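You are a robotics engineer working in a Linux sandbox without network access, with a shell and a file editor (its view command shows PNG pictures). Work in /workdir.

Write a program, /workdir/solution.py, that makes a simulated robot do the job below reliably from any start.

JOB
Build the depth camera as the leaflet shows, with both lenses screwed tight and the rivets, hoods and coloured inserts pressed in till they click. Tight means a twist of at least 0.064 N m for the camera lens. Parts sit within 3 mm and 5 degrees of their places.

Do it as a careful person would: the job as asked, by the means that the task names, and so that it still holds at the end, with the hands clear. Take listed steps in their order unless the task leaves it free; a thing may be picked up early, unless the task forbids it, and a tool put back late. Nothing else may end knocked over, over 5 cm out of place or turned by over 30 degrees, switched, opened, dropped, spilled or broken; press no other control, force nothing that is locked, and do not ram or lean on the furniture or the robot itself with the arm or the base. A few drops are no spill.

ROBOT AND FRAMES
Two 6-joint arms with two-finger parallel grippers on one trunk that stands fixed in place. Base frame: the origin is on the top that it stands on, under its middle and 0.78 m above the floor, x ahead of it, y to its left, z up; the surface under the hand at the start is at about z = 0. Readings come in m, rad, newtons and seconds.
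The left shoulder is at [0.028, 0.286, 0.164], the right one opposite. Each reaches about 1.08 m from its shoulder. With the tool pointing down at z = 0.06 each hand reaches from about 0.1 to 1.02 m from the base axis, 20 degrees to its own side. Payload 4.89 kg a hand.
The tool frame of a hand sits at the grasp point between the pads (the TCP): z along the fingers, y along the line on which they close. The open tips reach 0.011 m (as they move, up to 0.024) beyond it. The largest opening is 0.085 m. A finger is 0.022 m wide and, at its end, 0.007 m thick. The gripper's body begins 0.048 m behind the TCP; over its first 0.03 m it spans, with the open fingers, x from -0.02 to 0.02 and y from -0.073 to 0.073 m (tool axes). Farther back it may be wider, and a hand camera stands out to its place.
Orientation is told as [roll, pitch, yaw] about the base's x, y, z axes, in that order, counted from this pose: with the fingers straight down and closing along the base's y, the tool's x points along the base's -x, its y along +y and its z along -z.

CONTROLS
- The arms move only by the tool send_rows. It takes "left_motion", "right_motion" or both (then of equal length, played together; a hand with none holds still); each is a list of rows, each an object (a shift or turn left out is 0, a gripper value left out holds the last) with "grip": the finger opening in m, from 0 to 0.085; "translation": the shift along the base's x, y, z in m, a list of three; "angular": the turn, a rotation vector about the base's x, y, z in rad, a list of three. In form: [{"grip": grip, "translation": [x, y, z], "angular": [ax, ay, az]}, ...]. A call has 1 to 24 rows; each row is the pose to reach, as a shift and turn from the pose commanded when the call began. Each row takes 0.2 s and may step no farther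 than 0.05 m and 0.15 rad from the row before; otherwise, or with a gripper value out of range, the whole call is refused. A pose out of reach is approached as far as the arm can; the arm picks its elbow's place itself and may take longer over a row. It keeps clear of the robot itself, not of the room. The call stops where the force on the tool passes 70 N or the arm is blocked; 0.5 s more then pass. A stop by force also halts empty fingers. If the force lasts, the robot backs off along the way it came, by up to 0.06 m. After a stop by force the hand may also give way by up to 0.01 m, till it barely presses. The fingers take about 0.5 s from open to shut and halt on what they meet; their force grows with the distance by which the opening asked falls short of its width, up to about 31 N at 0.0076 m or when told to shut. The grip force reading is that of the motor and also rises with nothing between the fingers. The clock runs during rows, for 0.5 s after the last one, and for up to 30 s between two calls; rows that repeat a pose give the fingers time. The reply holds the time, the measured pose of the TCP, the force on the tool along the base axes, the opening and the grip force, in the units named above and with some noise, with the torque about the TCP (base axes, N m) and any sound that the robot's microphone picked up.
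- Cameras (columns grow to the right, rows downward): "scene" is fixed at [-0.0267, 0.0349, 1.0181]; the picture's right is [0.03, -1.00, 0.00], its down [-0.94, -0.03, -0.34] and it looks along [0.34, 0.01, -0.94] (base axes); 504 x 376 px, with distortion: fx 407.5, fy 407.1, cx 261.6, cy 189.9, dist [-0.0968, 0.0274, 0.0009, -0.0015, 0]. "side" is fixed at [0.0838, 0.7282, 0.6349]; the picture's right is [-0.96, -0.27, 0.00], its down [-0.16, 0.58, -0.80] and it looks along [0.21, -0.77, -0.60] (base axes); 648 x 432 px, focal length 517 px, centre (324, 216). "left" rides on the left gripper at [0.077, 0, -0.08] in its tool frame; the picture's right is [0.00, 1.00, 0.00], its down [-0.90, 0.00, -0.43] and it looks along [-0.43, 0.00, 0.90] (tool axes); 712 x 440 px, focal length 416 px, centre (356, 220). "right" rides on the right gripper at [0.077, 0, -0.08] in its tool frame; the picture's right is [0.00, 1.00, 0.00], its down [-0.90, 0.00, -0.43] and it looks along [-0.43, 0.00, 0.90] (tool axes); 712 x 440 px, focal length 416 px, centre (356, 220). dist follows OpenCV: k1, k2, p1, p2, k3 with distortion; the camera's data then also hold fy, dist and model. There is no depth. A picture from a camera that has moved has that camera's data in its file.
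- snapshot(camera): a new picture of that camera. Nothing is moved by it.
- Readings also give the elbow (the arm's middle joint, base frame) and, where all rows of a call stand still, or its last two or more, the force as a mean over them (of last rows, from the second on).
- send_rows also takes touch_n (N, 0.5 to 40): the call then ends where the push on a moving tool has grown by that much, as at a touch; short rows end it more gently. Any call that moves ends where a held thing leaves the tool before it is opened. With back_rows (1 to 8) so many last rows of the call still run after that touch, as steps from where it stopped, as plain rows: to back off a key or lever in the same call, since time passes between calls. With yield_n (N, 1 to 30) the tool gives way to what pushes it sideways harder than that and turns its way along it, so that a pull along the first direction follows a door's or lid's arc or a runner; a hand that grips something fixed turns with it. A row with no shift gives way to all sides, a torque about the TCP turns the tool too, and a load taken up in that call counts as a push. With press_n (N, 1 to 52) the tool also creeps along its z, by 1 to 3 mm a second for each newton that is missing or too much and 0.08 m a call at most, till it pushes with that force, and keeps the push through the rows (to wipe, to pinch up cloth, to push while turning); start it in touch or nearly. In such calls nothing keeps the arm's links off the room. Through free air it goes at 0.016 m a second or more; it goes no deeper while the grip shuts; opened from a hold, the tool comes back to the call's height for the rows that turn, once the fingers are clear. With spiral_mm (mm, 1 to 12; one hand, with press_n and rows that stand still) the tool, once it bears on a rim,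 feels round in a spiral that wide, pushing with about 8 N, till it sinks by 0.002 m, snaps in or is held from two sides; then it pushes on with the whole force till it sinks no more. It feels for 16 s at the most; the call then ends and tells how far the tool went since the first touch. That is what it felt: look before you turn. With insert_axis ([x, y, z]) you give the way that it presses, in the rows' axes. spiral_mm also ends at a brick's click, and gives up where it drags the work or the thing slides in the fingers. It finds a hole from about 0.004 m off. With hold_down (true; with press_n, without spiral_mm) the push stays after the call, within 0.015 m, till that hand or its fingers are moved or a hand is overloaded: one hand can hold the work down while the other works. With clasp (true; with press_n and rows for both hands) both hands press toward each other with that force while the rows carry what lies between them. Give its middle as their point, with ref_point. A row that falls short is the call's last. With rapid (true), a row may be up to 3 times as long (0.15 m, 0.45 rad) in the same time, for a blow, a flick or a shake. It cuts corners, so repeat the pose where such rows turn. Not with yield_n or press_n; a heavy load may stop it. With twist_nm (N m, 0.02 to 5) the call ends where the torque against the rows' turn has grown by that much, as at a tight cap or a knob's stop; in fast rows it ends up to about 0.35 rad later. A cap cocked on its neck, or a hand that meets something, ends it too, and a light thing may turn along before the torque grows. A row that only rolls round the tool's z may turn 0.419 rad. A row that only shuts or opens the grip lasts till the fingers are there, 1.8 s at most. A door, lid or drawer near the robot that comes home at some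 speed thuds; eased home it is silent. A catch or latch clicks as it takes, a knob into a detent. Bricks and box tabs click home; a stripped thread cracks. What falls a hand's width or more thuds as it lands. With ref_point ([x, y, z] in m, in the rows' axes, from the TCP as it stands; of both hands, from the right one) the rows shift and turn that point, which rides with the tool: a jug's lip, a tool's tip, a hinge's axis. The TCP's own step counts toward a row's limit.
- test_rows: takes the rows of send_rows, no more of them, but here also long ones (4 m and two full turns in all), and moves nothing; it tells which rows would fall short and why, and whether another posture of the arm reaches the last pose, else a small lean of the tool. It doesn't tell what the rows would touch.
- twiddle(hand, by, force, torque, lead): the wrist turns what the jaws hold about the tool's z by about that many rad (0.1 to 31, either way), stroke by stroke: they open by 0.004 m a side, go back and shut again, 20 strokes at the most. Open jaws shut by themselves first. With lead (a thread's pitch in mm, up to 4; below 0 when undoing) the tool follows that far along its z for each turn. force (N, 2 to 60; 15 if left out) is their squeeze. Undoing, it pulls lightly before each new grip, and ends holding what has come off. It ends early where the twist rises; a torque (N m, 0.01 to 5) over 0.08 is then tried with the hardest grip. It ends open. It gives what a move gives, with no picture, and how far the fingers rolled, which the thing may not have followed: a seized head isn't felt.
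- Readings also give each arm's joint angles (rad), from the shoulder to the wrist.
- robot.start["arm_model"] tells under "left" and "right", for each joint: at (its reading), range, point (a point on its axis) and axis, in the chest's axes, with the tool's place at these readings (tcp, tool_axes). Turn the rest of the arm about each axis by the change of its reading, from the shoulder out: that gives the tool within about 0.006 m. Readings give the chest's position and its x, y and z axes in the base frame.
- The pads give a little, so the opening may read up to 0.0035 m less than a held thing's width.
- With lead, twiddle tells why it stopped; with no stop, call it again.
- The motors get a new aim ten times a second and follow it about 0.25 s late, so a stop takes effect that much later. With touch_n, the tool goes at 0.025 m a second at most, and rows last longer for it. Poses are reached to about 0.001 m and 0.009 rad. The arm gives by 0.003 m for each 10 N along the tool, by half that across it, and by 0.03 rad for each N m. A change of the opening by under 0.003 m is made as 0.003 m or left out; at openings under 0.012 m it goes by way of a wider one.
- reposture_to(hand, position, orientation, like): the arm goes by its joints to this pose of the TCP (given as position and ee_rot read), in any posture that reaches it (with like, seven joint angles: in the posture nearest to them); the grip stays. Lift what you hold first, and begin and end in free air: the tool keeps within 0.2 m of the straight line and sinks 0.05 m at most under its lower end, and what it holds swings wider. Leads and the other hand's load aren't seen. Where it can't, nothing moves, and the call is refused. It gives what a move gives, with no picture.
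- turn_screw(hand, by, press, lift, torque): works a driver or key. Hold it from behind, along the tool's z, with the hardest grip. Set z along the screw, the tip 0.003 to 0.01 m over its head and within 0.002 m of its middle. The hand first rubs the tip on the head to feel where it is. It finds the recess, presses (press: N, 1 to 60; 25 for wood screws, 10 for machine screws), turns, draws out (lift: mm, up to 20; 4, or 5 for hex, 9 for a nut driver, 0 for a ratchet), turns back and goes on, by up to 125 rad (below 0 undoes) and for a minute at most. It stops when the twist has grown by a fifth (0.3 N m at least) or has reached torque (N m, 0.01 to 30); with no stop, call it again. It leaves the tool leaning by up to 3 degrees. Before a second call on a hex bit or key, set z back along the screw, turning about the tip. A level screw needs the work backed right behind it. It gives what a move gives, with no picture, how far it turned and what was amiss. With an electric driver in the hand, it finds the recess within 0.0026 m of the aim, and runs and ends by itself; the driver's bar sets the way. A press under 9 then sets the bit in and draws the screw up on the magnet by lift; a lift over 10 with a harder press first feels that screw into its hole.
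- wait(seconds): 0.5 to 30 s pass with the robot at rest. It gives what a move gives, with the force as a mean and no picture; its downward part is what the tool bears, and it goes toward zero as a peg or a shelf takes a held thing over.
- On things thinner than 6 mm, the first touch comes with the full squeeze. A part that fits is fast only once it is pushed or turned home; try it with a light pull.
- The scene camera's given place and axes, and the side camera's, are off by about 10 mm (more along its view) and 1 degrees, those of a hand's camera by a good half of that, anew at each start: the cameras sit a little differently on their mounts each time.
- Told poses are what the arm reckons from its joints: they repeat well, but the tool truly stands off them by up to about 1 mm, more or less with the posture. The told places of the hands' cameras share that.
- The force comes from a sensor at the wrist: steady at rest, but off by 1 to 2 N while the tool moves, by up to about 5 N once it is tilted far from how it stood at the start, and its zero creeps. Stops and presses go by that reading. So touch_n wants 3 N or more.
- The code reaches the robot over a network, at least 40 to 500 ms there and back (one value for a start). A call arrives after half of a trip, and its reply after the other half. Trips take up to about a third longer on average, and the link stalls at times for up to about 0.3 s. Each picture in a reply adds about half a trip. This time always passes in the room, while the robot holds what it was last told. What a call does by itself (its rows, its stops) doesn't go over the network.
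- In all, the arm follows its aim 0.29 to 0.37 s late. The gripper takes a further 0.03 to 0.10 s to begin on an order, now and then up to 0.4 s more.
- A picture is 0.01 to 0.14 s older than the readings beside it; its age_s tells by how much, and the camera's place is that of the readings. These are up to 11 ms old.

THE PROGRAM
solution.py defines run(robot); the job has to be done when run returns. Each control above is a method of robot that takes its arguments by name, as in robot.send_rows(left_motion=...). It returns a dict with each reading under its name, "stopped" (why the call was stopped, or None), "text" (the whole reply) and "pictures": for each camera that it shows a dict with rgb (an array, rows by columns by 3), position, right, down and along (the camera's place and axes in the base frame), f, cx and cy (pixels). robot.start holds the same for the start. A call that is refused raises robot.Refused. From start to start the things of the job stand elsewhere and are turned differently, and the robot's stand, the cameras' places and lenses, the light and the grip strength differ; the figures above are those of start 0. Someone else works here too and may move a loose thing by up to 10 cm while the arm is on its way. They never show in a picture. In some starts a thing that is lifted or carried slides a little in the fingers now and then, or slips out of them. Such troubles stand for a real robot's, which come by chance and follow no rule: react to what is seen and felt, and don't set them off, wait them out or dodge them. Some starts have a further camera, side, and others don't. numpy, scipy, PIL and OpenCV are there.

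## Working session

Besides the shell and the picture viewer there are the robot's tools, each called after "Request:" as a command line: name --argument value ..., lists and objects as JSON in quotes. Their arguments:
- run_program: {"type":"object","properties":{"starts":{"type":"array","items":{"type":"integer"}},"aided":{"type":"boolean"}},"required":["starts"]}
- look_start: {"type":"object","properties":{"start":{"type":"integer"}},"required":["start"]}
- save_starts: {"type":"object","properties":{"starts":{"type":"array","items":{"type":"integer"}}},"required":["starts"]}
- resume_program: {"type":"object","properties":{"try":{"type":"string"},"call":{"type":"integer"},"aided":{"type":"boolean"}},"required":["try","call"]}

Start 0 reads:
t: 0.0
left_position: [0.5355, 0.1679, 0.3017]
left_ee_rot: [0.0, 0.0, 0.0]
left_force: [0.0, 0.0, 0.0]
left_moment: [0.0, 0.0, 0.0]
left_gripper_width: 0.0851
left_gripper_force: 0.0
left_joint angles: [0.236, 0.073, 0.0, 1.609, 1.684, 1.571, 0.236]
left_elbow: [0.0892, 0.406, 0.588]
right_position: [0.5832, -0.2675, 0.2724]
right_ee_rot: [0.0, 0.0, 0.0]
right_force: [0.0, 0.0, 0.0]
right_moment: [0.0, 0.0, 0.0]
right_gripper_width: 0.0851
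right_gripper_force: 0.1
right_joint angles: [0.035, 0.101, 0.0, 1.655, 1.756, 1.571, 0.037]
right_elbow: [0.1031, -0.4108, 0.5869]
chest position: [0.0002, 0.0002, 0.1639]
chest axes: [[1.0, -0.0002, 0.0], [0.0002, 1.0, 0.0], [0.0, 0.0, 1.0]]
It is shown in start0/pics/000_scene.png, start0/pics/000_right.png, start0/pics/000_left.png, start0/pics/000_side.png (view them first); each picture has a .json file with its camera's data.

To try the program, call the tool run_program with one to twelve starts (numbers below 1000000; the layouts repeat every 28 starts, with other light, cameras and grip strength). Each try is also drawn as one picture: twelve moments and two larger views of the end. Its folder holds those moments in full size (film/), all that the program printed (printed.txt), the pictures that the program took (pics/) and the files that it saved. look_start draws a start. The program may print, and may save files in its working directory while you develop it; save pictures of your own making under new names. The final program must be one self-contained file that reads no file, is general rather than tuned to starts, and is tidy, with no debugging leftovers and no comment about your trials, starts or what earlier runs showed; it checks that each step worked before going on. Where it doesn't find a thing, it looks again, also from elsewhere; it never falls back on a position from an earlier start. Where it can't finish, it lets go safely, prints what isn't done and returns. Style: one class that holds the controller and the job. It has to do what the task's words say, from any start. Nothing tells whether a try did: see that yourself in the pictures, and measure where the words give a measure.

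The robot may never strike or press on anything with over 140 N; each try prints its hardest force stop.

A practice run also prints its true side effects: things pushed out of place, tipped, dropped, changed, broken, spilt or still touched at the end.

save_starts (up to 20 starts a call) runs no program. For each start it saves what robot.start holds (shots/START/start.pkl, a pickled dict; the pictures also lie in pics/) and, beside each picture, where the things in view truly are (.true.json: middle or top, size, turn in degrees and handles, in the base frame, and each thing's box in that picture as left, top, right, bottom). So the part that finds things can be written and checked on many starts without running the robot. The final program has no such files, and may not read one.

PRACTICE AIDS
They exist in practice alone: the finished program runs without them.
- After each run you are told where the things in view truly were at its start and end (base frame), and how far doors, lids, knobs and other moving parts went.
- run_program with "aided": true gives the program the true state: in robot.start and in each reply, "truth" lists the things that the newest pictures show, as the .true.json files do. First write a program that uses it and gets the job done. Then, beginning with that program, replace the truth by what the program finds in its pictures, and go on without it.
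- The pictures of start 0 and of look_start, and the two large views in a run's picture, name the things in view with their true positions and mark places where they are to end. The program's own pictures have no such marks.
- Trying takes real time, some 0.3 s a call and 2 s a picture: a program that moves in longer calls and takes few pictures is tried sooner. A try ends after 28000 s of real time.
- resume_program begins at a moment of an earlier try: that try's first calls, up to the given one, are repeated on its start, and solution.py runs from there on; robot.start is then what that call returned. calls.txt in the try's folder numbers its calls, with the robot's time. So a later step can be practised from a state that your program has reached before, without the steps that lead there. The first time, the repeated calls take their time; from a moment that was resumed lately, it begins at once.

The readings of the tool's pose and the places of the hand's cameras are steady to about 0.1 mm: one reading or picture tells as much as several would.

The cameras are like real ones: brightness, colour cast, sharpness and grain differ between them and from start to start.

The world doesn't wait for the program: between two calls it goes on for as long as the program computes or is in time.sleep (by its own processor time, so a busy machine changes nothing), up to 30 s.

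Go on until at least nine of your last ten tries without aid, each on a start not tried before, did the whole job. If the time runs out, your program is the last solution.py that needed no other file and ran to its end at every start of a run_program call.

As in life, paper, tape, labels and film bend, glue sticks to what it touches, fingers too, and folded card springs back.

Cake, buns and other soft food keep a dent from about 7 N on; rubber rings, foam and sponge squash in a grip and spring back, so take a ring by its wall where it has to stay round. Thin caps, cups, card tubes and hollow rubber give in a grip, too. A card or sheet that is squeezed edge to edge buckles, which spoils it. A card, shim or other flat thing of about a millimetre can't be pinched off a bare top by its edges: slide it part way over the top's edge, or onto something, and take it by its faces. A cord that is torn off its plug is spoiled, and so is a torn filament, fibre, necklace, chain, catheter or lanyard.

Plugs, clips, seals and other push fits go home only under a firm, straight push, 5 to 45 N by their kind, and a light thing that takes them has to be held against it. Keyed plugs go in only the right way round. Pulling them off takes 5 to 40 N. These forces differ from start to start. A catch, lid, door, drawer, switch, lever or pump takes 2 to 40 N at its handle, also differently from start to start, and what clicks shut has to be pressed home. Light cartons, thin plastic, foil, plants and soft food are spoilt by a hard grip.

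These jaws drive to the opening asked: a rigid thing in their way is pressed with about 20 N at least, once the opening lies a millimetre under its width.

```bash
cd /workdir; ls -laR . | head -50; cat start0/pics/*.json
```

```text
.:
total 16
drwxr-xr-x  4 agent agent 4096 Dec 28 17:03 .
drwxr-xr-x 22 root  root  4096 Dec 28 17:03 ..
drwxr-xr-x  2 agent agent 4096 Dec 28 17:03 pics
drwxr-xr-x  3 agent agent 4096 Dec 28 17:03 start0

./pics:
total 8
drwxr-xr-x 2 agent agent 4096 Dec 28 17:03 .
drwxr-xr-x 4 agent agent 4096 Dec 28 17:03 ..

./start0:
total 12
drwxr-xr-x 3 agent agent 4096 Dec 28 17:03 .
drwxr-xr-x 4 agent agent 4096 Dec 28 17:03 ..
drwxr-xr-x 2 agent agent 4096 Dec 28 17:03 pics

./start0/pics:
total 1564
drwxr-xr-x 2 agent agent   4096 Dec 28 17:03 .
drwxr-xr-x 3 agent agent   4096 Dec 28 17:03 ..
-rw-r--r-- 1 agent agent    190 Jan  1  1970 000_left.json
-rw-r--r-- 1 agent agent 472371 Jan  1  1970 000_left.png
-rw-r--r-- 1 agent agent    196 Jan  1  1970 000_right.json
-rw-r--r-- 1 agent agent 326681 Jan  1  1970 000_right.png
-rw-r--r-- 1 agent agent    278 Jan  1  1970 000_scene.json
-rw-r--r-- 1 agent agent 302350 Jan  1  1970 000_scene.png
-rw-r--r-- 1 agent agent    197 Jan  1  1970 000_side.json
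-rw-r--r-- 1 agent agent 467599 Jan  1  1970 000_side.png
{"position": [0.4588, 0.1686, 0.3816], "right": [-0.0, 1.0, -0.0004], "down": [0.9028, 0.0002, 0.43], "along": [0.43, -0.0004, -0.9028], "f": 416.0, "cx": 356.0, "cy": 220.0, "age_s": 0.027}{"position": [0.5065, -0.2679, 0.3522], "right": [-0.0003, 1.0, 0.0003], "down": [0.9031, 0.0002, 0.4294], "along": [0.4294, 0.0003, -0.9031], "f": 416.0, "cx": 356.0, "cy": 220.0, "age_s": 0.034}{"position": [-0.0267, 0.0349, 1.0181], "right": [0.0343, -0.9994, 0.0], "down": [-0.9408, -0.0323, -0.3374], "along": [0.3372, 0.0116, -0.9413], "f": 407.5, "cx": 261.6, "cy": 189.9, "fy": 407.1, "dist": [-0.0968, 0.0274, 0.0009, -0.0015, 0], "model": "radial", "age_s": 0.064}{"position": [0.0838, 0.7282, 0.6349], "right": [-0.9634, -0.268, 0.0], "down": [-0.1615, 0.5806, -0.798], "along": [0.2139, -0.7688, -0.6026], "f": 517.2, "cx": 324.0, "cy": 216.0, "age_s": 0.062}
```

View /workdir/start0/pics/000_scene.png

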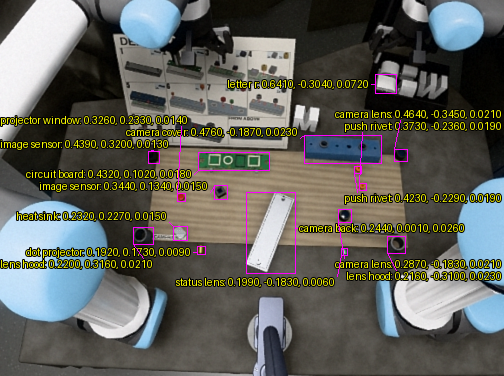

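View /workdir/start0/pics/000_right.png

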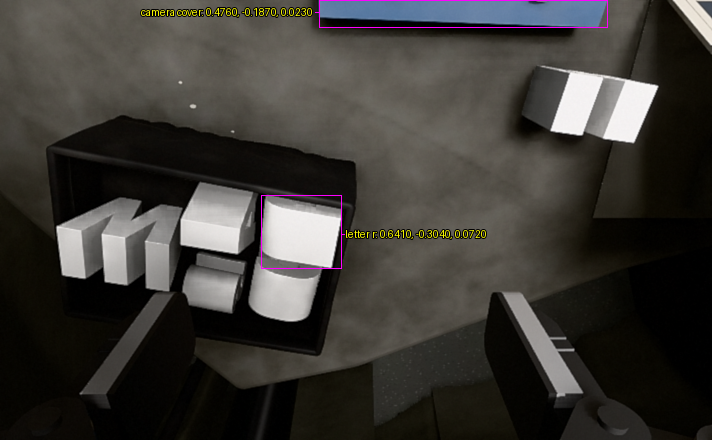

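View /workdir/start0/pics/000_left.png

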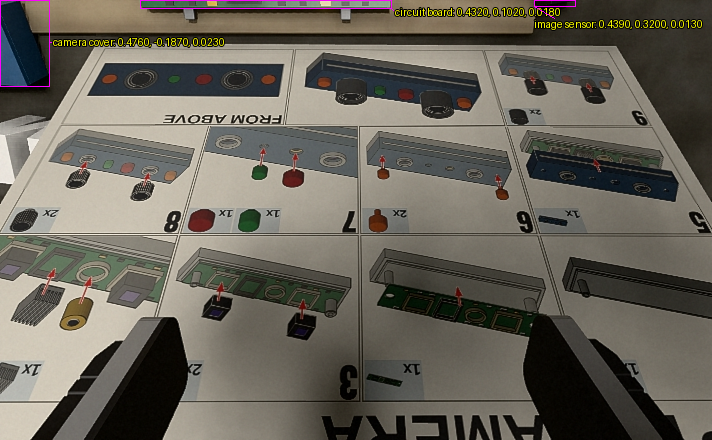

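View /workdir/start0/pics/000_side.png

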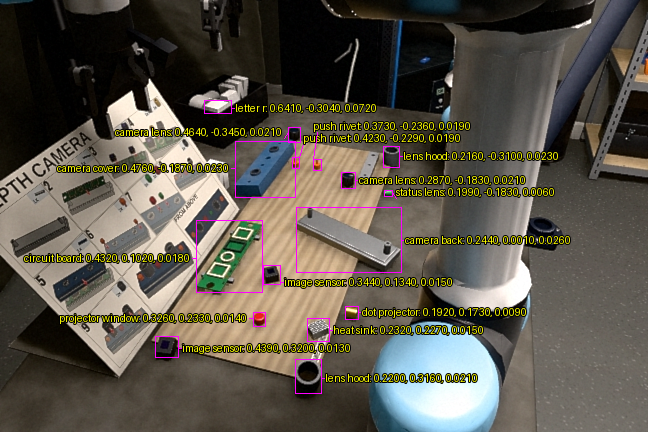

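Request:
save_starts --starts '[0,1,2,3,4,5,6,7,8,9,10,11,12,13,14,15,16,17,18,19]'

```text
shots/0: start.pkl, pics/000_scene.true.json, pics/000_right.true.json, pics/000_left.true.json, pics/000_side.true.json
shots/1: start.pkl, pics/000_scene.true.json, pics/000_right.true.json, pics/000_left.true.json, pics/000_side.true.json
shots/2: start.pkl, pics/000_scene.true.json, pics/000_right.true.json, pics/000_left.true.json, pics/000_side.true.json
shots/3: start.pkl, pics/000_scene.true.json, pics/000_right.true.json, pics/000_left.true.json, pics/000_side.true.json
shots/4: start.pkl, pics/000_scene.true.json, pics/000_right.true.json, pics/000_left.true.json, pics/000_side.true.json
shots/5: start.pkl, pics/000_scene.true.json, pics/000_right.true.json, pics/000_left.true.json, pics/000_side.true.json
shots/6: start.pkl, pics/000_scene.true.json, pics/000_right.true.json, pics/000_left.true.json, pics/000_side.true.json
shots/7: start.pkl, pics/000_scene.true.json, pics/000_right.true.json, pics/000_left.true.json, pics/000_side.true.json
shots/8: start.pkl, pics/000_scene.true.json, pics/000_right.true.json, pics/000_left.true.json, pics/000_side.true.json
shots/9: start.pkl, pics/000_scene.true.json, pics/000_right.true.json, pics/000_left.true.json, pics/000_side.true.json
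shots/10: start.pkl, pics/000_scene.true.json, pics/000_right.true.json, pics/000_left.true.json, pics/000_side.true.json
shots/11: start.pkl, pics/000_scene.true.json, pics/000_right.true.json, pics/000_left.true.json, pics/000_side.true.json
shots/12: start.pkl, pics/000_scene.true.json, pics/000_right.true.json, pics/000_left.true.json, pics/000_side.true.json
shots/13: start.pkl, pics/000_scene.true.json, pics/000_right.true.json, pics/000_left.true.json, pics/000_side.true.json
shots/14: start.pkl, pics/000_scene.true.json, pics/000_right.true.json, pics/000_left.true.json, pics/000_side.true.json
shots/15: start.pkl, pics/000_scene.true.json, pics/000_right.true.json, pics/000_left.true.json, pics/000_side.true.json
shots/16: start.pkl, pics/000_scene.true.json, pics/000_right.true.json, pics/000_left.true.json, pics/000_side.true.json
shots/17: start.pkl, pics/000_scene.true.json, pics/000_right.true.json, pics/000_left.true.json, pics/000_side.true.json
shots/18: start.pkl, pics/000_scene.true.json, pics/000_right.true.json, pics/000_left.true.json, pics/000_side.true.json
shots/19: start.pkl, pics/000_scene.true.json, pics/000_right.true.json, pics/000_left.true.json, pics/000_side.true.json
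```

```bash
cd /workdir; nproc; free -g; python3 -c "
import sys,numpy,scipy,cv2,PIL;print(sys.version,numpy.__version__,scipy.__version__,cv2.__version__,PIL.__version__)"; pip list 2>/dev/null; which gcc g++ cc clang
```

```text
2
               total        used        free      shared  buff/cache   available
Mem:               3           0           3           0           0           3
Swap:              0           0           0
3.13.15 (main, Aug  5 2026, 12:25:43) [GCC 15.3.0] 2.3.5 1.16.1 4.12.0 12.3.0which: no gcc in (/usr/local/sbin:/usr/local/bin:/usr/sbin:/usr/bin:/sbin:/bin)
which: no g++ in (/usr/local/sbin:/usr/local/bin:/usr/sbin:/usr/bin:/sbin:/bin)
which: no cc in (/usr/local/sbin:/usr/local/bin:/usr/sbin:/usr/bin:/sbin:/bin)
which: no clang in (/usr/local/sbin:/usr/local/bin:/usr/sbin:/usr/bin:/sbin:/bin)
```

Request:
save_starts --starts '[20,21,22,23,24,25,26,27,28,29,30,31,32,33,34,35,36,37,38,39]'

```text
shots/20: start.pkl, pics/000_scene.true.json, pics/000_right.true.json, pics/000_left.true.json, pics/000_side.true.json
shots/21: start.pkl, pics/000_scene.true.json, pics/000_right.true.json, pics/000_left.true.json, pics/000_side.true.json
shots/22: start.pkl, pics/000_scene.true.json, pics/000_right.true.json, pics/000_left.true.json, pics/000_side.true.json
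shots/23: start.pkl, pics/000_scene.true.json, pics/000_right.true.json, pics/000_left.true.json, pics/000_side.true.json
shots/24: start.pkl, pics/000_scene.true.json, pics/000_right.true.json, pics/000_left.true.json, pics/000_side.true.json
shots/25: start.pkl, pics/000_scene.true.json, pics/000_right.true.json, pics/000_left.true.json, pics/000_side.true.json
shots/26: start.pkl, pics/000_scene.true.json, pics/000_right.true.json, pics/000_left.true.json, pics/000_side.true.json
shots/27: start.pkl, pics/000_scene.true.json, pics/000_right.true.json, pics/000_left.true.json, pics/000_side.true.json
shots/28: start.pkl, pics/000_scene.true.json, pics/000_right.true.json, pics/000_left.true.json, pics/000_side.true.json
shots/29: start.pkl, pics/000_scene.true.json, pics/000_right.true.json, pics/000_left.true.json, pics/000_side.true.json
shots/30: start.pkl, pics/000_scene.true.json, pics/000_right.true.json, pics/000_left.true.json, pics/000_side.true.json
shots/31: start.pkl, pics/000_scene.true.json, pics/000_right.true.json, pics/000_left.true.json, pics/000_side.true.json
shots/32: start.pkl, pics/000_scene.true.json, pics/000_right.true.json, pics/000_left.true.json, pics/000_side.true.json
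shots/33: start.pkl, pics/000_scene.true.json, pics/000_right.true.json, pics/000_left.true.json, pics/000_side.true.json
shots/34: start.pkl, pics/000_scene.true.json, pics/000_right.true.json, pics/000_left.true.json, pics/000_side.true.json
shots/35: start.pkl, pics/000_scene.true.json, pics/000_right.true.json, pics/000_left.true.json, pics/000_side.true.json
shots/36: start.pkl, pics/000_scene.true.json, pics/000_right.true.json, pics/000_left.true.json, pics/000_side.true.json
shots/37: start.pkl, pics/000_scene.true.json, pics/000_right.true.json, pics/000_left.true.json, pics/000_side.true.json
shots/38: start.pkl, pics/000_scene.true.json, pics/000_right.true.json, pics/000_left.true.json, pics/000_side.true.json
shots/39: start.pkl, pics/000_scene.true.json, pics/000_right.true.json, pics/000_left.true.json, pics/000_side.true.json
```

```bash
cd /workdir; ls -la shots/0 shots/0/pics; cat shots/0/pics/000_scene.true.json; python3 -c "
import pickle
d=pickle.load(open('shots/0/start.pkl','rb'))
for k,v in d.items():
    if k=='pictures':
        for c,p in v.items(): print(c,{a:(b if a!='rgb' else b.shape) for a,b in p.items()})
    else: print(k,':',v)
"
```

```text
shots/0:
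total 3228
drwxr-xr-x  3 agent agent    4096 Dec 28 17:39 .
drwxr-xr-x 42 agent agent    4096 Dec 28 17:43 ..
drwxr-xr-x  2 agent agent    4096 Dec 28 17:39 pics
-rw-r--r--  1 agent agent 3293110 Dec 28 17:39 start.pkl

shots/0/pics:
total 1572
drwxr-xr-x 2 agent agent   4096 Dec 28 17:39 .
drwxr-xr-x 3 agent agent   4096 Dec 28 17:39 ..
-rw-r--r-- 1 agent agent    190 Jan  1  1970 000_left.json
-rw-r--r-- 1 agent agent 478383 Jan  1  1970 000_left.png
-rw-r--r-- 1 agent agent   2406 Jan  1  1970 000_left.true.json
-rw-r--r-- 1 agent agent    196 Jan  1  1970 000_right.json
-rw-r--r-- 1 agent agent 341220 Jan  1  1970 000_right.png
-rw-r--r-- 1 agent agent   2388 Jan  1  1970 000_right.true.json
-rw-r--r-- 1 agent agent    278 Jan  1  1970 000_scene.json
-rw-r--r-- 1 agent agent 285441 Jan  1  1970 000_scene.png
-rw-r--r-- 1 agent agent   2795 Jan  1  1970 000_scene.true.json
-rw-r--r-- 1 agent agent    197 Jan  1  1970 000_side.json
-rw-r--r-- 1 agent agent 455412 Jan  1  1970 000_side.png
-rw-r--r-- 1 agent agent   2797 Jan  1  1970 000_side.true.json
{"time_s": 0.0, "things": [{"name": "camera back", "centre": [0.244, 0.001, 0.026], "size": [0.2, 0.056, 0.043], "yaw": -20.0, "tilt": 1, "foot_top_z": [0.003, 0.049], "box": [246, 192, 295, 273]}, {"name": "circuit board", "centre": [0.432, 0.102, 0.018], "size": [0.188, 0.044, 0.008], "yaw": -90.0, "tilt": 0, "foot_top_z": [0.014, 0.022], "box": [198, 152, 269, 170]}, {"name": "image sensor", "centre": [0.439, 0.32, 0.013], "size": [0.024, 0.024, 0.018], "yaw": 7.0, "tilt": 24, "foot_top_z": [-0.001, 0.026], "box": [148, 151, 159, 163]}, {"name": "image sensor", "centre": [0.344, 0.134, 0.015], "size": [0.024, 0.024, 0.018], "yaw": -56.0, "tilt": 0, "foot_top_z": [0.006, 0.024], "box": [214, 185, 227, 199]}, {"name": "dot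 projector", "centre": [0.192, 0.173, 0.009], "size": [0.018, 0.018, 0.018], "yaw": -90.0, "tilt": 90, "foot_top_z": [-0.002, 0.019], "box": [197, 246, 205, 254]}, {"name": "heat sink", "centre": [0.232, 0.227, 0.015], "size": [0.02, 0.028, 0.017], "yaw": 136.0, "tilt": 0, "foot_top_z": [0.006, 0.023], "box": [173, 226, 187, 240]}, {"name": "camera cover", "centre": [0.476, -0.187, 0.023], "size": [0.2, 0.056, 0.034], "yaw": 88.0, "tilt": 11, "foot_top_z": [0.0, 0.045], "box": [304, 135, 381, 163]}, {"name": "push rivet", "centre": [0.423, -0.229, 0.019], "size": [0.016, 0.016, 0.025], "yaw": -28.0, "tilt": 180, "foot_top_z": [0.006, 0.031], "box": [354, 166, 361, 173]}, {"name": "camera lens", "centre": [0.287, -0.183, 0.021], "size": [0.028, 0.028, 0.03], "yaw": -105.0, "tilt": 0, "foot_top_z": [0.006, 0.036], "box": [338, 209, 351, 222]}, {"name": "lens hood", "centre": [0.22, 0.316, 0.021], "size": [0.036, 0.034, 0.034], "yaw": -153.0, "tilt": 15, "foot_top_z": [0.0, 0.042], "box": [133, 227, 153, 244]}, {"name": "push rivet", "centre": [0.373, -0.236, 0.019], "size": [0.016, 0.016, 0.025], "yaw": -25.0, "tilt": 180, "foot_top_z": [0.006, 0.031], "box": [359, 183, 366, 190]}, {"name": "camera lens", "centre": [0.464, -0.345, 0.021], "size": [0.028, 0.028, 0.03], "yaw": 53.0, "tilt": 0, "foot_top_z": [0.006, 0.036], "box": [394, 149, 407, 161]}, {"name": "lens hood", "centre": [0.216, -0.31, 0.023], "size": [0.036, 0.034, 0.034], "yaw": -29.0, "tilt": 0, "foot_top_z": [0.006, 0.04], "box": [387, 236, 405, 253]}, {"name": "projector window", "centre": [0.326, 0.233, 0.014], "size": [0.018, 0.018, 0.016], "yaw": 38.0, "tilt": 0, "foot_top_z": [0.006, 0.022], "box": [177, 193, 185, 201]}, {"name": "status lens", "centre": [0.199, -0.183, 0.006], "size": [0.013, 0.013, 0.016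], "yaw": 121.0, "tilt": 92, "foot_top_z": [-0.001, 0.014], "box": [341, 248, 347, 255]}, {"name": "letter r", "centre": [0.641, -0.304, 0.072], "size": [0.057, 0.04, 0.06], "yaw": -101.0, "tilt": 0, "foot_top_z": [0.042, 0.102], "box": [375, 74, 396, 93]}]}stopped : None
text : t: 0.0
left_position: [0.5355, 0.1679, 0.3017]
left_ee_rot: [0.0, 0.0, 0.0]
left_force: [0.0, 0.0, 0.0]
left_moment: [0.0, 0.0, 0.0]
left_gripper_width: 0.0851
left_gripper_force: 0.0
left_joint angles: [0.236, 0.073, 0.0, 1.609, 1.684, 1.571, 0.236]
left_elbow: [0.0892, 0.406, 0.588]
right_position: [0.5832, -0.2675, 0.2724]
right_ee_rot: [0.0, 0.0, 0.0]
right_force: [0.0, 0.0, 0.0]
right_moment: [0.0, 0.0, 0.0]
right_gripper_width: 0.0851
right_gripper_force: 0.1
right_joint angles: [0.035, 0.101, 0.0, 1.655, 1.756, 1.571, 0.037]
right_elbow: [0.1031, -0.4108, 0.5869]
chest position: [0.0002, 0.0002, 0.1639]
chest axes: [[1.0, -0.0002, 0.0], [0.0002, 1.0, 0.0], [0.0, 0.0, 1.0]]
t : 0.0
left_position : [0.5355, 0.1679, 0.3017]
left_ee_rot : [0.0, 0.0, 0.0]
left_force : [0.0, 0.0, 0.0]
left_moment : [0.0, 0.0, 0.0]
left_gripper_width : 0.0851
left_gripper_force : 0.0
left_joint angles : [0.236, 0.073, 0.0, 1.609, 1.684, 1.571, 0.236]
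left_elbow : [0.0892, 0.406, 0.588]
right_position : [0.5832, -0.2675, 0.2724]
right_ee_rot : [0.0, 0.0, 0.0]
right_force : [0.0, 0.0, 0.0]
right_moment : [0.0, 0.0, 0.0]
right_gripper_width : 0.0851
right_gripper_force : 0.1
right_joint angles : [0.035, 0.101, 0.0, 1.655, 1.756, 1.571, 0.037]
right_elbow : [0.1031, -0.4108, 0.5869]
chest position : [0.0002, 0.0002, 0.1639]
chest axes : [[1.0, -0.0002, 0.0], [0.0002, 1.0, 0.0], [0.0, 0.0, 1.0]]
scene {'position': array([-0.0267,  0.0349,  1.0181]), 'right': array([ 0.0343, -0.9994,  0.    ]), 'down': array([-0.9408, -0.0323, -0.3374]), 'along': array([ 0.3372,  0.0116, -0.9413]), 'f': 407.5, 'cx': 261.6, 'cy': 189.9, 'fy': 407.1, 'dist': array([-0.0968,  0.0274,  0.0009, -0.0015,  0.    ]), 'model': 'radial', 'age_s': 0.064, 'rgb': (376, 504, 3)}
right {'position': array([ 0.5065, -0.2679,  0.3522]), 'right': array([-3.e-04,  1.e+00,  3.e-04]), 'down': array([9.031e-01, 2.000e-04, 4.294e-01]), 'along': array([ 4.294e-01,  3.000e-04, -9.031e-01]), 'f': 416.0, 'cx': 356.0, 'cy': 220.0, 'age_s': 0.034, 'rgb': (440, 712, 3)}
left {'position': array([0.4588, 0.1686, 0.3816]), 'right': array([-0.e+00,  1.e+00, -4.e-04]), 'down': array([9.028e-01, 2.000e-04, 4.300e-01]), 'along': array([ 4.300e-01, -4.000e-04, -9.028e-01]), 'f': 416.0, 'cx': 356.0, 'cy': 220.0, 'age_s': 0.027, 'rgb': (440, 712, 3)}
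side {'position': array([0.0838, 0.7282, 0.6349]), 'right': array([-0.9634, -0.268 ,  0.    ]), 'down': array([-0.1615,  0.5806, -0.798 ]), 'along': array([ 0.2139, -0.7688, -0.6026]), 'f': 517.2, 'cx': 324.0, 'cy': 216.0, 'age_s': 0.062, 'rgb': (432, 648, 3)}
arm_model : {'left': {'at': [0.23562, 0.07383, 0.0, 1.61007, 1.68477, 1.57062, 0.23544], 'range': [[-2.96706, 2.96706], [-1.65806, 1.95477], [0.0, 0.0], [0.03491, 2.86234], [-1.15192, 4.76475], [-2.96706, 2.96706], [-3.05433, 3.05433]], 'point': [[0.06, 0.42, 0.0], [0.0278, 0.2858, 0.0], [0.0278, 0.2858, 0.0], [0.0888, 0.4059, 0.4239], [0.4676, 0.3149, 0.3797], [0.4379, 0.1914, 0.3797], [0.5352, 0.1681, 0.2798]], 'axis': [[0.0, 0.0, -1.0], [0.2335, 0.9724, 0.0], [0.0, 0.0, 0.0], [0.2335, 0.9724, 0.0], [-0.2335, -0.9724, 0.0], [0.9724, -0.2335, 0.0009], [-0.0008, 0.0004, 1.0]], 'slides': [False, False, False, False, False, False, False], 'tcp': [0.5353, 0.168, 0.1377], 'tool_axes': [[-1.0, 0.0002, -0.0008], [0.0002, 1.0, -0.0004], [0.0008, -0.0004, -1.0]]}, 'right': {'at': [0.0356, 0.1021, 0.0, 1.65405, 1.75615, 1.57097, 0.03578], 'range': [[-2.96706, 2.96706], [-1.65806, 1.95477], [0.0, 0.0], [0.03491, 2.86234], [-1.15192, 4.76475], [-2.96706, 2.96706], [-3.05433, 3.05433]], 'point': [[0.06, -0.42, 0.0], [0.0551, -0.2821, 0.0], [0.0551, -0.2821, 0.0], [0.103, -0.4115, 0.4228], [0.4881, -0.3977, 0.3506], [0.4835, -0.2708, 0.3506], [0.5835, -0.2673, 0.2506]], 'axis': [[0.0, 0.0, 1.0], [-0.0357, 0.9994, 0.0], [0.0, 0.0, 0.0], [-0.0357, 0.9994, 0.0], [0.0357, -0.9994, 0.0], [-0.9994, -0.0357, 0.0], [0.0, -0.0002, -1.0]], 'slides': [False, False, False, False, False, False, False], 'tcp': [0.5835, -0.2673, 0.1086], 'tool_axes': [[-1.0, 0.0002, 0.0], [0.0002, 1.0, -0.0002], [0.0, -0.0002, -1.0]]}}
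```

```bash
cd /workdir; mkdir -p view; cat > mont.py <<'E'
import sys,cv2,numpy as np
def mont(ims,cols,out,scale=1,labels=None):
    ims=[cv2.resize(i,None,fx=scale,fy=scale,interpolation=cv2.INTER_CUBIC if scale>1 else cv2.INTER_AREA) if scale!=1 else i.copy() for i in ims]
    h=max(i.shape[0] for i in ims);w=max(i.shape[1] for i in ims)
    rows=(len(ims)+cols-1)//cols
    M=np.zeros((rows*h,cols*w,3),np.uint8)
    for k,i in enumerate(ims):
        if labels: cv2.putText(i,str(labels[k]),(4,14),0,0.5,(0,255,255),1)
        M[k//cols*h:k//cols*h+i.shape[0],k%cols*w:k%cols*w+i.shape[1]]=i
    cv2.imwrite(out,M)
E
python3 -c "
from mont import *
for j in range(3):
    r=range(j*12,min(j*12+12,40))
    mont([cv2.imread(f'shots/{s}/pics/000_scene.png') for s in r],4,f'view/scenes{j}.png',labels=list(r))
"
python3 -c "
import json
for s in range(40):
    d=json.load(open(f'shots/{s}/pics/000_scene.true.json'))
    print('---',s)
    if s<8:
      for t in d['things']: print('  ',t['name'],t['centre'],t['size'],t['yaw'],t['tilt'],t['foot_top_z'],{k:v for k,v in t.items() if k not in ('name','centre','size','yaw','tilt','foot_top_z','box')} or '')
"
```

```text
--- 0
   camera back [0.244, 0.001, 0.026] [0.2, 0.056, 0.043] -20.0 1 [0.003, 0.049] 
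   circuit board [0.432, 0.102, 0.018] [0.188, 0.044, 0.008] -90.0 0 [0.014, 0.022] 
   image sensor [0.439, 0.32, 0.013] [0.024, 0.024, 0.018] 7.0 24 [-0.001, 0.026] 
   image sensor [0.344, 0.134, 0.015] [0.024, 0.024, 0.018] -56.0 0 [0.006, 0.024] 
   dot projector [0.192, 0.173, 0.009] [0.018, 0.018, 0.018] -90.0 90 [-0.002, 0.019] 
   heat sink [0.232, 0.227, 0.015] [0.02, 0.028, 0.017] 136.0 0 [0.006, 0.023] 
   camera cover [0.476, -0.187, 0.023] [0.2, 0.056, 0.034] 88.0 11 [0.0, 0.045] 
   push rivet [0.423, -0.229, 0.019] [0.016, 0.016, 0.025] -28.0 180 [0.006, 0.031] 
   camera lens [0.287, -0.183, 0.021] [0.028, 0.028, 0.03] -105.0 0 [0.006, 0.036] 
   lens hood [0.22, 0.316, 0.021] [0.036, 0.034, 0.034] -153.0 15 [0.0, 0.042] 
   push rivet [0.373, -0.236, 0.019] [0.016, 0.016, 0.025] -25.0 180 [0.006, 0.031] 
   camera lens [0.464, -0.345, 0.021] [0.028, 0.028, 0.03] 53.0 0 [0.006, 0.036] 
   lens hood [0.216, -0.31, 0.023] [0.036, 0.034, 0.034] -29.0 0 [0.006, 0.04] 
   projector window [0.326, 0.233, 0.014] [0.018, 0.018, 0.016] 38.0 0 [0.006, 0.022] 
   status lens [0.199, -0.183, 0.006] [0.013, 0.013, 0.016] 121.0 92 [-0.001, 0.014] 
   letter r [0.641, -0.304, 0.072] [0.057, 0.04, 0.06] -101.0 0 [0.042, 0.102] 
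--- 1
   camera back [0.154, 0.029, 0.026] [0.2, 0.056, 0.043] -112.0 3 [0.0, 0.052] 
   circuit board [0.382, 0.002, 0.018] [0.188, 0.044, 0.008] -90.0 0 [0.014, 0.022] 
   image sensor [0.392, 0.129, 0.015] [0.024, 0.024, 0.018] 160.0 0 [0.006, 0.024] 
   image sensor [0.297, 0.008, 0.015] [0.024, 0.024, 0.018] -114.0 0 [0.006, 0.024] 
   dot projector [0.163, -0.1, 0.015] [0.018, 0.018, 0.018] 82.0 0 [0.006, 0.024] 
   heat sink [0.3, -0.085, 0.015] [0.02, 0.028, 0.017] 61.0 0 [0.006, 0.023] 
   camera cover [0.384, -0.21, 0.023] [0.2, 0.056, 0.034] 91.0 0 [0.006, 0.04] 
   push rivet [0.187, -0.259, 0.019] [0.016, 0.016, 0.025] -17.0 180 [0.006, 0.031] 
   camera lens [0.171, -0.323, 0.021] [0.028, 0.028, 0.03] -63.0 0 [0.006, 0.036] 
   lens hood [0.291, 0.194, 0.023] [0.036, 0.034, 0.034] 88.0 0 [0.006, 0.04] 
   push rivet [0.121, -0.173, 0.008] [0.016, 0.016, 0.025] 31.0 92 [-0.002, 0.018] 
   camera lens [0.398, -0.353, 0.021] [0.028, 0.028, 0.03] 75.0 0 [0.006, 0.036] 
   lens hood [0.423, -0.449, 0.02] [0.036, 0.034, 0.034] -96.0 13 [-0.002, 0.043] 
   projector window [0.179, 0.207, 0.014] [0.018, 0.018, 0.016] 142.0 0 [0.006, 0.022] 
   camera leaflet [0.525, 0.075, 0.133] [0.42, 0.193, 0.265] -90.0 0 [0.0, 0.265] 
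   letter r [0.591, -0.404, 0.072] [0.057, 0.04, 0.06] -101.0 0 [0.042, 0.102] 
--- 2
   camera back [0.245, -0.026, 0.026] [0.2, 0.056, 0.043] 0.0 1 [0.003, 0.049] 
   circuit board [0.432, 0.002, 0.018] [0.188, 0.044, 0.008] -90.0 0 [0.014, 0.022] 
   image sensor [0.219, -0.092, 0.015] [0.024, 0.024, 0.018] 28.0 0 [0.006, 0.024] 
   image sensor [0.421, 0.193, 0.015] [0.024, 0.024, 0.018] 162.0 0 [0.006, 0.024] 
   dot projector [0.375, 0.209, 0.015] [0.018, 0.018, 0.018] 129.0 0 [0.006, 0.024] 
   heat sink [0.263, 0.041, 0.015] [0.02, 0.028, 0.017] -97.0 0 [0.006, 0.023] 
   camera cover [0.455, -0.269, 0.023] [0.2, 0.056, 0.034] 68.0 0 [0.006, 0.04] 
   push rivet [0.316, -0.364, 0.019] [0.016, 0.016, 0.025] -79.0 180 [0.006, 0.031] 
   camera lens [0.374, -0.107, 0.021] [0.028, 0.028, 0.03] -124.0 0 [0.006, 0.036] 
   lens hood [0.229, 0.223, 0.021] [0.036, 0.034, 0.034] -178.0 14 [0.0, 0.042] 
   push rivet [0.253, -0.089, 0.019] [0.016, 0.016, 0.025] -154.0 180 [0.006, 0.031] 
   camera lens [0.377, -0.406, 0.021] [0.028, 0.028, 0.03] 61.0 0 [0.006, 0.036] 
   lens hood [0.342, -0.279, 0.023] [0.036, 0.034, 0.034] -21.0 0 [0.006, 0.04] 
   projector window [0.22, 0.042, 0.014] [0.018, 0.018, 0.016] 156.0 0 [0.006, 0.022] 
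   status lens [0.511, -0.42, 0.008] [0.013, 0.013, 0.016] 106.0 180 [0.0, 0.016] 
   capital letter s [0.692, -0.418, 0.072] [0.053, 0.04, 0.06] -105.0 0 [0.042, 0.102] 
--- 3
   camera back [0.282, -0.118, 0.027] [0.2, 0.056, 0.043] -90.0 0 [0.006, 0.049] 
   circuit board [0.432, 0.002, 0.018] [0.188, 0.044, 0.008] -90.0 0 [0.014, 0.022] 
   image sensor [0.335, -0.009, 0.015] [0.024, 0.024, 0.018] 93.0 0 [0.006, 0.024] 
   image sensor [0.236, 0.046, 0.015] [0.024, 0.024, 0.018] 63.0 0 [0.006, 0.024] 
   dot projector [0.338, -0.236, 0.015] [0.018, 0.018, 0.018] -166.0 0 [0.006, 0.024] 
   heat sink [0.225, 0.172, 0.015] [0.02, 0.028, 0.017] 164.0 0 [0.006, 0.023] 
   camera cover [0.432, -0.243, 0.023] [0.2, 0.056, 0.034] -90.0 0 [0.006, 0.04] 
   push rivet [0.221, -0.058, 0.019] [0.016, 0.016, 0.025] 72.0 180 [0.006, 0.031] 
   camera lens [0.277, -0.255, 0.021] [0.028, 0.028, 0.03] 153.0 0 [0.006, 0.036] 
   lens hood [0.332, 0.104, 0.023] [0.036, 0.034, 0.034] -99.0 0 [0.006, 0.04] 
   push rivet [0.348, -0.307, 0.019] [0.016, 0.016, 0.025] 180.0 180 [0.006, 0.031] 
   camera lens [0.287, -0.445, 0.021] [0.028, 0.028, 0.03] -81.0 0 [0.006, 0.036] 
   lens hood [0.344, -0.411, 0.023] [0.036, 0.034, 0.034] -26.0 0 [0.006, 0.04] 
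   projector window [0.446, 0.226, 0.009] [0.018, 0.018, 0.016] 10.0 92 [-0.002, 0.019] 
   status lens [0.365, -0.363, 0.012] [0.013, 0.013, 0.016] 22.0 92 [0.005, 0.02] 
   camera leaflet [0.575, 0.075, 0.133] [0.42, 0.193, 0.265] -90.0 0 [0.0, 0.265] 
--- 4
   camera back [0.282, -0.018, 0.027] [0.2, 0.056, 0.043] -90.0 0 [0.006, 0.049] 
   circuit board [0.432, 0.102, 0.018] [0.188, 0.044, 0.008] -90.0 0 [0.014, 0.022] 
   image sensor [0.24, 0.119, 0.015] [0.024, 0.024, 0.018] -84.0 0 [0.006, 0.024] 
   image sensor [0.375, 0.015, 0.015] [0.024, 0.024, 0.018] -38.0 0 [0.006, 0.024] 
   dot projector [0.336, -0.08, 0.015] [0.018, 0.018, 0.018] -91.0 0 [0.006, 0.024] 
   heat sink [0.321, 0.13, 0.015] [0.02, 0.028, 0.017] 134.0 0 [0.006, 0.023] 
   camera cover [0.435, -0.259, 0.023] [0.2, 0.056, 0.034] 120.0 0 [0.006, 0.04] 
   push rivet [0.39, -0.07, 0.019] [0.016, 0.016, 0.025] 39.0 180 [0.006, 0.031] 
   camera lens [0.216, -0.217, 0.021] [0.028, 0.028, 0.03] -117.0 0 [0.006, 0.036] 
   lens hood [0.322, 0.258, 0.023] [0.036, 0.034, 0.034] -155.0 0 [0.006, 0.04] 
   push rivet [0.236, -0.055, 0.019] [0.016, 0.016, 0.025] 59.0 180 [0.006, 0.031] 
   camera lens [0.32, -0.347, 0.021] [0.028, 0.028, 0.03] 142.0 0 [0.006, 0.036] 
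   lens hood [0.297, -0.156, 0.023] [0.036, 0.034, 0.034] 129.0 0 [0.006, 0.04] 
   projector window [0.364, 0.326, 0.009] [0.018, 0.018, 0.016] -178.0 92 [-0.004, 0.021] 
   status lens [0.324, -0.224, 0.012] [0.013, 0.013, 0.016] 65.0 92 [0.003, 0.021] 
   camera leaflet [0.575, 0.175, 0.133] [0.42, 0.193, 0.265] -90.0 0 [0.0, 0.265] 
--- 5
   camera back [0.215, 0.197, 0.026] [0.2, 0.056, 0.043] 0.0 1 [0.003, 0.049] 
   circuit board [0.382, 0.202, 0.018] [0.188, 0.044, 0.008] -90.0 0 [0.014, 0.022] 
   image sensor [0.31, 0.26, 0.015] [0.024, 0.024, 0.018] -52.0 0 [0.006, 0.024] 
   image sensor [0.156, 0.279, 0.013] [0.024, 0.024, 0.018] -155.0 21 [-0.001, 0.027] 
   dot projector [0.263, 0.072, 0.015] [0.018, 0.018, 0.018] -161.0 0 [0.006, 0.024] 
   heat sink [0.322, 0.337, 0.015] [0.02, 0.028, 0.017] -174.0 0 [0.006, 0.023] 
   camera cover [0.36, -0.179, 0.023] [0.2, 0.056, 0.034] 95.0 0 [0.006, 0.04] 
   push rivet [0.113, -0.024, 0.008] [0.016, 0.016, 0.025] 5.0 92 [-0.002, 0.019] 
   camera lens [0.171, -0.111, 0.021] [0.028, 0.028, 0.03] 158.0 0 [0.006, 0.036] 
   lens hood [0.211, 0.372, 0.023] [0.036, 0.034, 0.034] 140.0 0 [0.006, 0.04] 
   push rivet [0.11, 0.016, 0.008] [0.016, 0.016, 0.025] 1.0 92 [-0.002, 0.018] 
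   camera lens [0.223, -0.079, 0.021] [0.028, 0.028, 0.03] 79.0 0 [0.006, 0.036] 
   lens hood [0.265, 0.123, 0.023] [0.036, 0.034, 0.034] -116.0 0 [0.006, 0.04] 
   projector window [0.314, 0.077, 0.014] [0.018, 0.018, 0.016] 164.0 0 [0.006, 0.022] 
   status lens [0.25, 0.004, 0.012] [0.013, 0.013, 0.016] -89.0 92 [0.003, 0.021] 
   letter m [0.511, 0.012, 0.03] [0.063, 0.04, 0.06] -98.0 0 [0.0, 0.06] 
--- 6
   camera back [0.22, 0.023, 0.026] [0.2, 0.056, 0.043] 178.0 1 [0.003, 0.049] 
   circuit board [0.382, 0.052, 0.018] [0.188, 0.044, 0.008] -90.0 0 [0.014, 0.022] 
   image sensor [0.193, 0.253, 0.015] [0.024, 0.024, 0.018] -45.0 0 [0.006, 0.024] 
   image sensor [0.282, 0.215, 0.015] [0.024, 0.024, 0.018] -164.0 0 [0.006, 0.024] 
   dot projector [0.215, -0.187, 0.015] [0.018, 0.018, 0.018] -1.0 0 [0.006, 0.024] 
   heat sink [0.295, 0.27, 0.012] [0.02, 0.028, 0.017] -5.0 18 [0.0, 0.025] 
   camera cover [0.382, -0.193, 0.023] [0.2, 0.056, 0.034] -90.0 0 [0.006, 0.04] 
   push rivet [0.178, -0.326, 0.019] [0.016, 0.016, 0.025] -113.0 180 [0.006, 0.031] 
   camera lens [0.395, -0.355, 0.021] [0.028, 0.028, 0.03] 9.0 0 [0.006, 0.036] 
   lens hood [0.208, -0.049, 0.023] [0.036, 0.034, 0.034] -109.0 0 [0.006, 0.04] 
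   push rivet [0.341, -0.086, 0.019] [0.016, 0.016, 0.025] 8.0 180 [0.006, 0.031] 
   camera lens [0.168, -0.165, 0.021] [0.028, 0.028, 0.03] 113.0 0 [0.006, 0.036] 
   lens hood [0.314, -0.289, 0.023] [0.036, 0.034, 0.034] -113.0 0 [0.006, 0.04] 
   projector window [0.186, 0.211, 0.014] [0.018, 0.018, 0.016] 24.0 0 [0.006, 0.022] 
   status lens [0.236, -0.266, 0.012] [0.013, 0.013, 0.016] 17.0 92 [0.005, 0.02] 
   camera leaflet [0.525, 0.125, 0.133] [0.42, 0.193, 0.265] -90.0 0 [0.0, 0.265] 
--- 7
   camera back [0.252, 0.052, 0.027] [0.2, 0.056, 0.043] 77.0 0 [0.006, 0.049] 
   circuit board [0.432, 0.202, 0.018] [0.188, 0.044, 0.008] -90.0 0 [0.014, 0.022] 
   image sensor [0.269, 0.309, 0.015] [0.024, 0.024, 0.018] 103.0 0 [0.006, 0.024] 
   image sensor [0.333, 0.1, 0.015] [0.024, 0.024, 0.018] -50.0 0 [0.006, 0.024] 
   dot projector [0.336, 0.027, 0.015] [0.018, 0.018, 0.018] -38.0 0 [0.006, 0.024] 
   heat sink [0.298, 0.265, 0.015] [0.02, 0.028, 0.017] -175.0 0 [0.006, 0.023] 
   camera cover [0.432, -0.043, 0.023] [0.2, 0.056, 0.034] -90.0 0 [0.006, 0.04] 
   push rivet [0.34, 0.185, 0.019] [0.016, 0.016, 0.025] 132.0 180 [0.006, 0.031] 
   camera lens [0.204, 0.231, 0.015] [0.028, 0.028, 0.03] -176.0 0 [0.0, 0.03] 
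   lens hood [0.309, 0.215, 0.023] [0.036, 0.034, 0.034] 83.0 0 [0.006, 0.04] 
   push rivet [0.179, -0.071, 0.008] [0.016, 0.016, 0.025] 135.0 92 [-0.002, 0.019] 
   camera lens [0.227, -0.203, 0.021] [0.028, 0.028, 0.03] -78.0 0 [0.006, 0.036] 
   lens hood [0.343, -0.235, 0.023] [0.036, 0.034, 0.034] -64.0 0 [0.006, 0.04] 
   projector window [0.373, 0.403, 0.014] [0.018, 0.018, 0.016] 148.0 0 [0.006, 0.022] 
   status lens [0.464, -0.176, 0.012] [0.013, 0.013, 0.016] 79.0 92 [0.005, 0.02] 
   letter a [0.64, -0.264, 0.072] [0.064, 0.04, 0.06] -11.0 0 [0.042, 0.102] 
--- 8
--- 9
--- 10
--- 11
--- 12
--- 13
--- 14
--- 15
--- 16
--- 17
--- 18
--- 19
--- 20
--- 21
--- 22
--- 23
--- 24
--- 25
--- 26
--- 27
--- 28
--- 29
--- 30
--- 31
--- 32
--- 33
--- 34
--- 35
--- 36
--- 37
--- 38
--- 39
```

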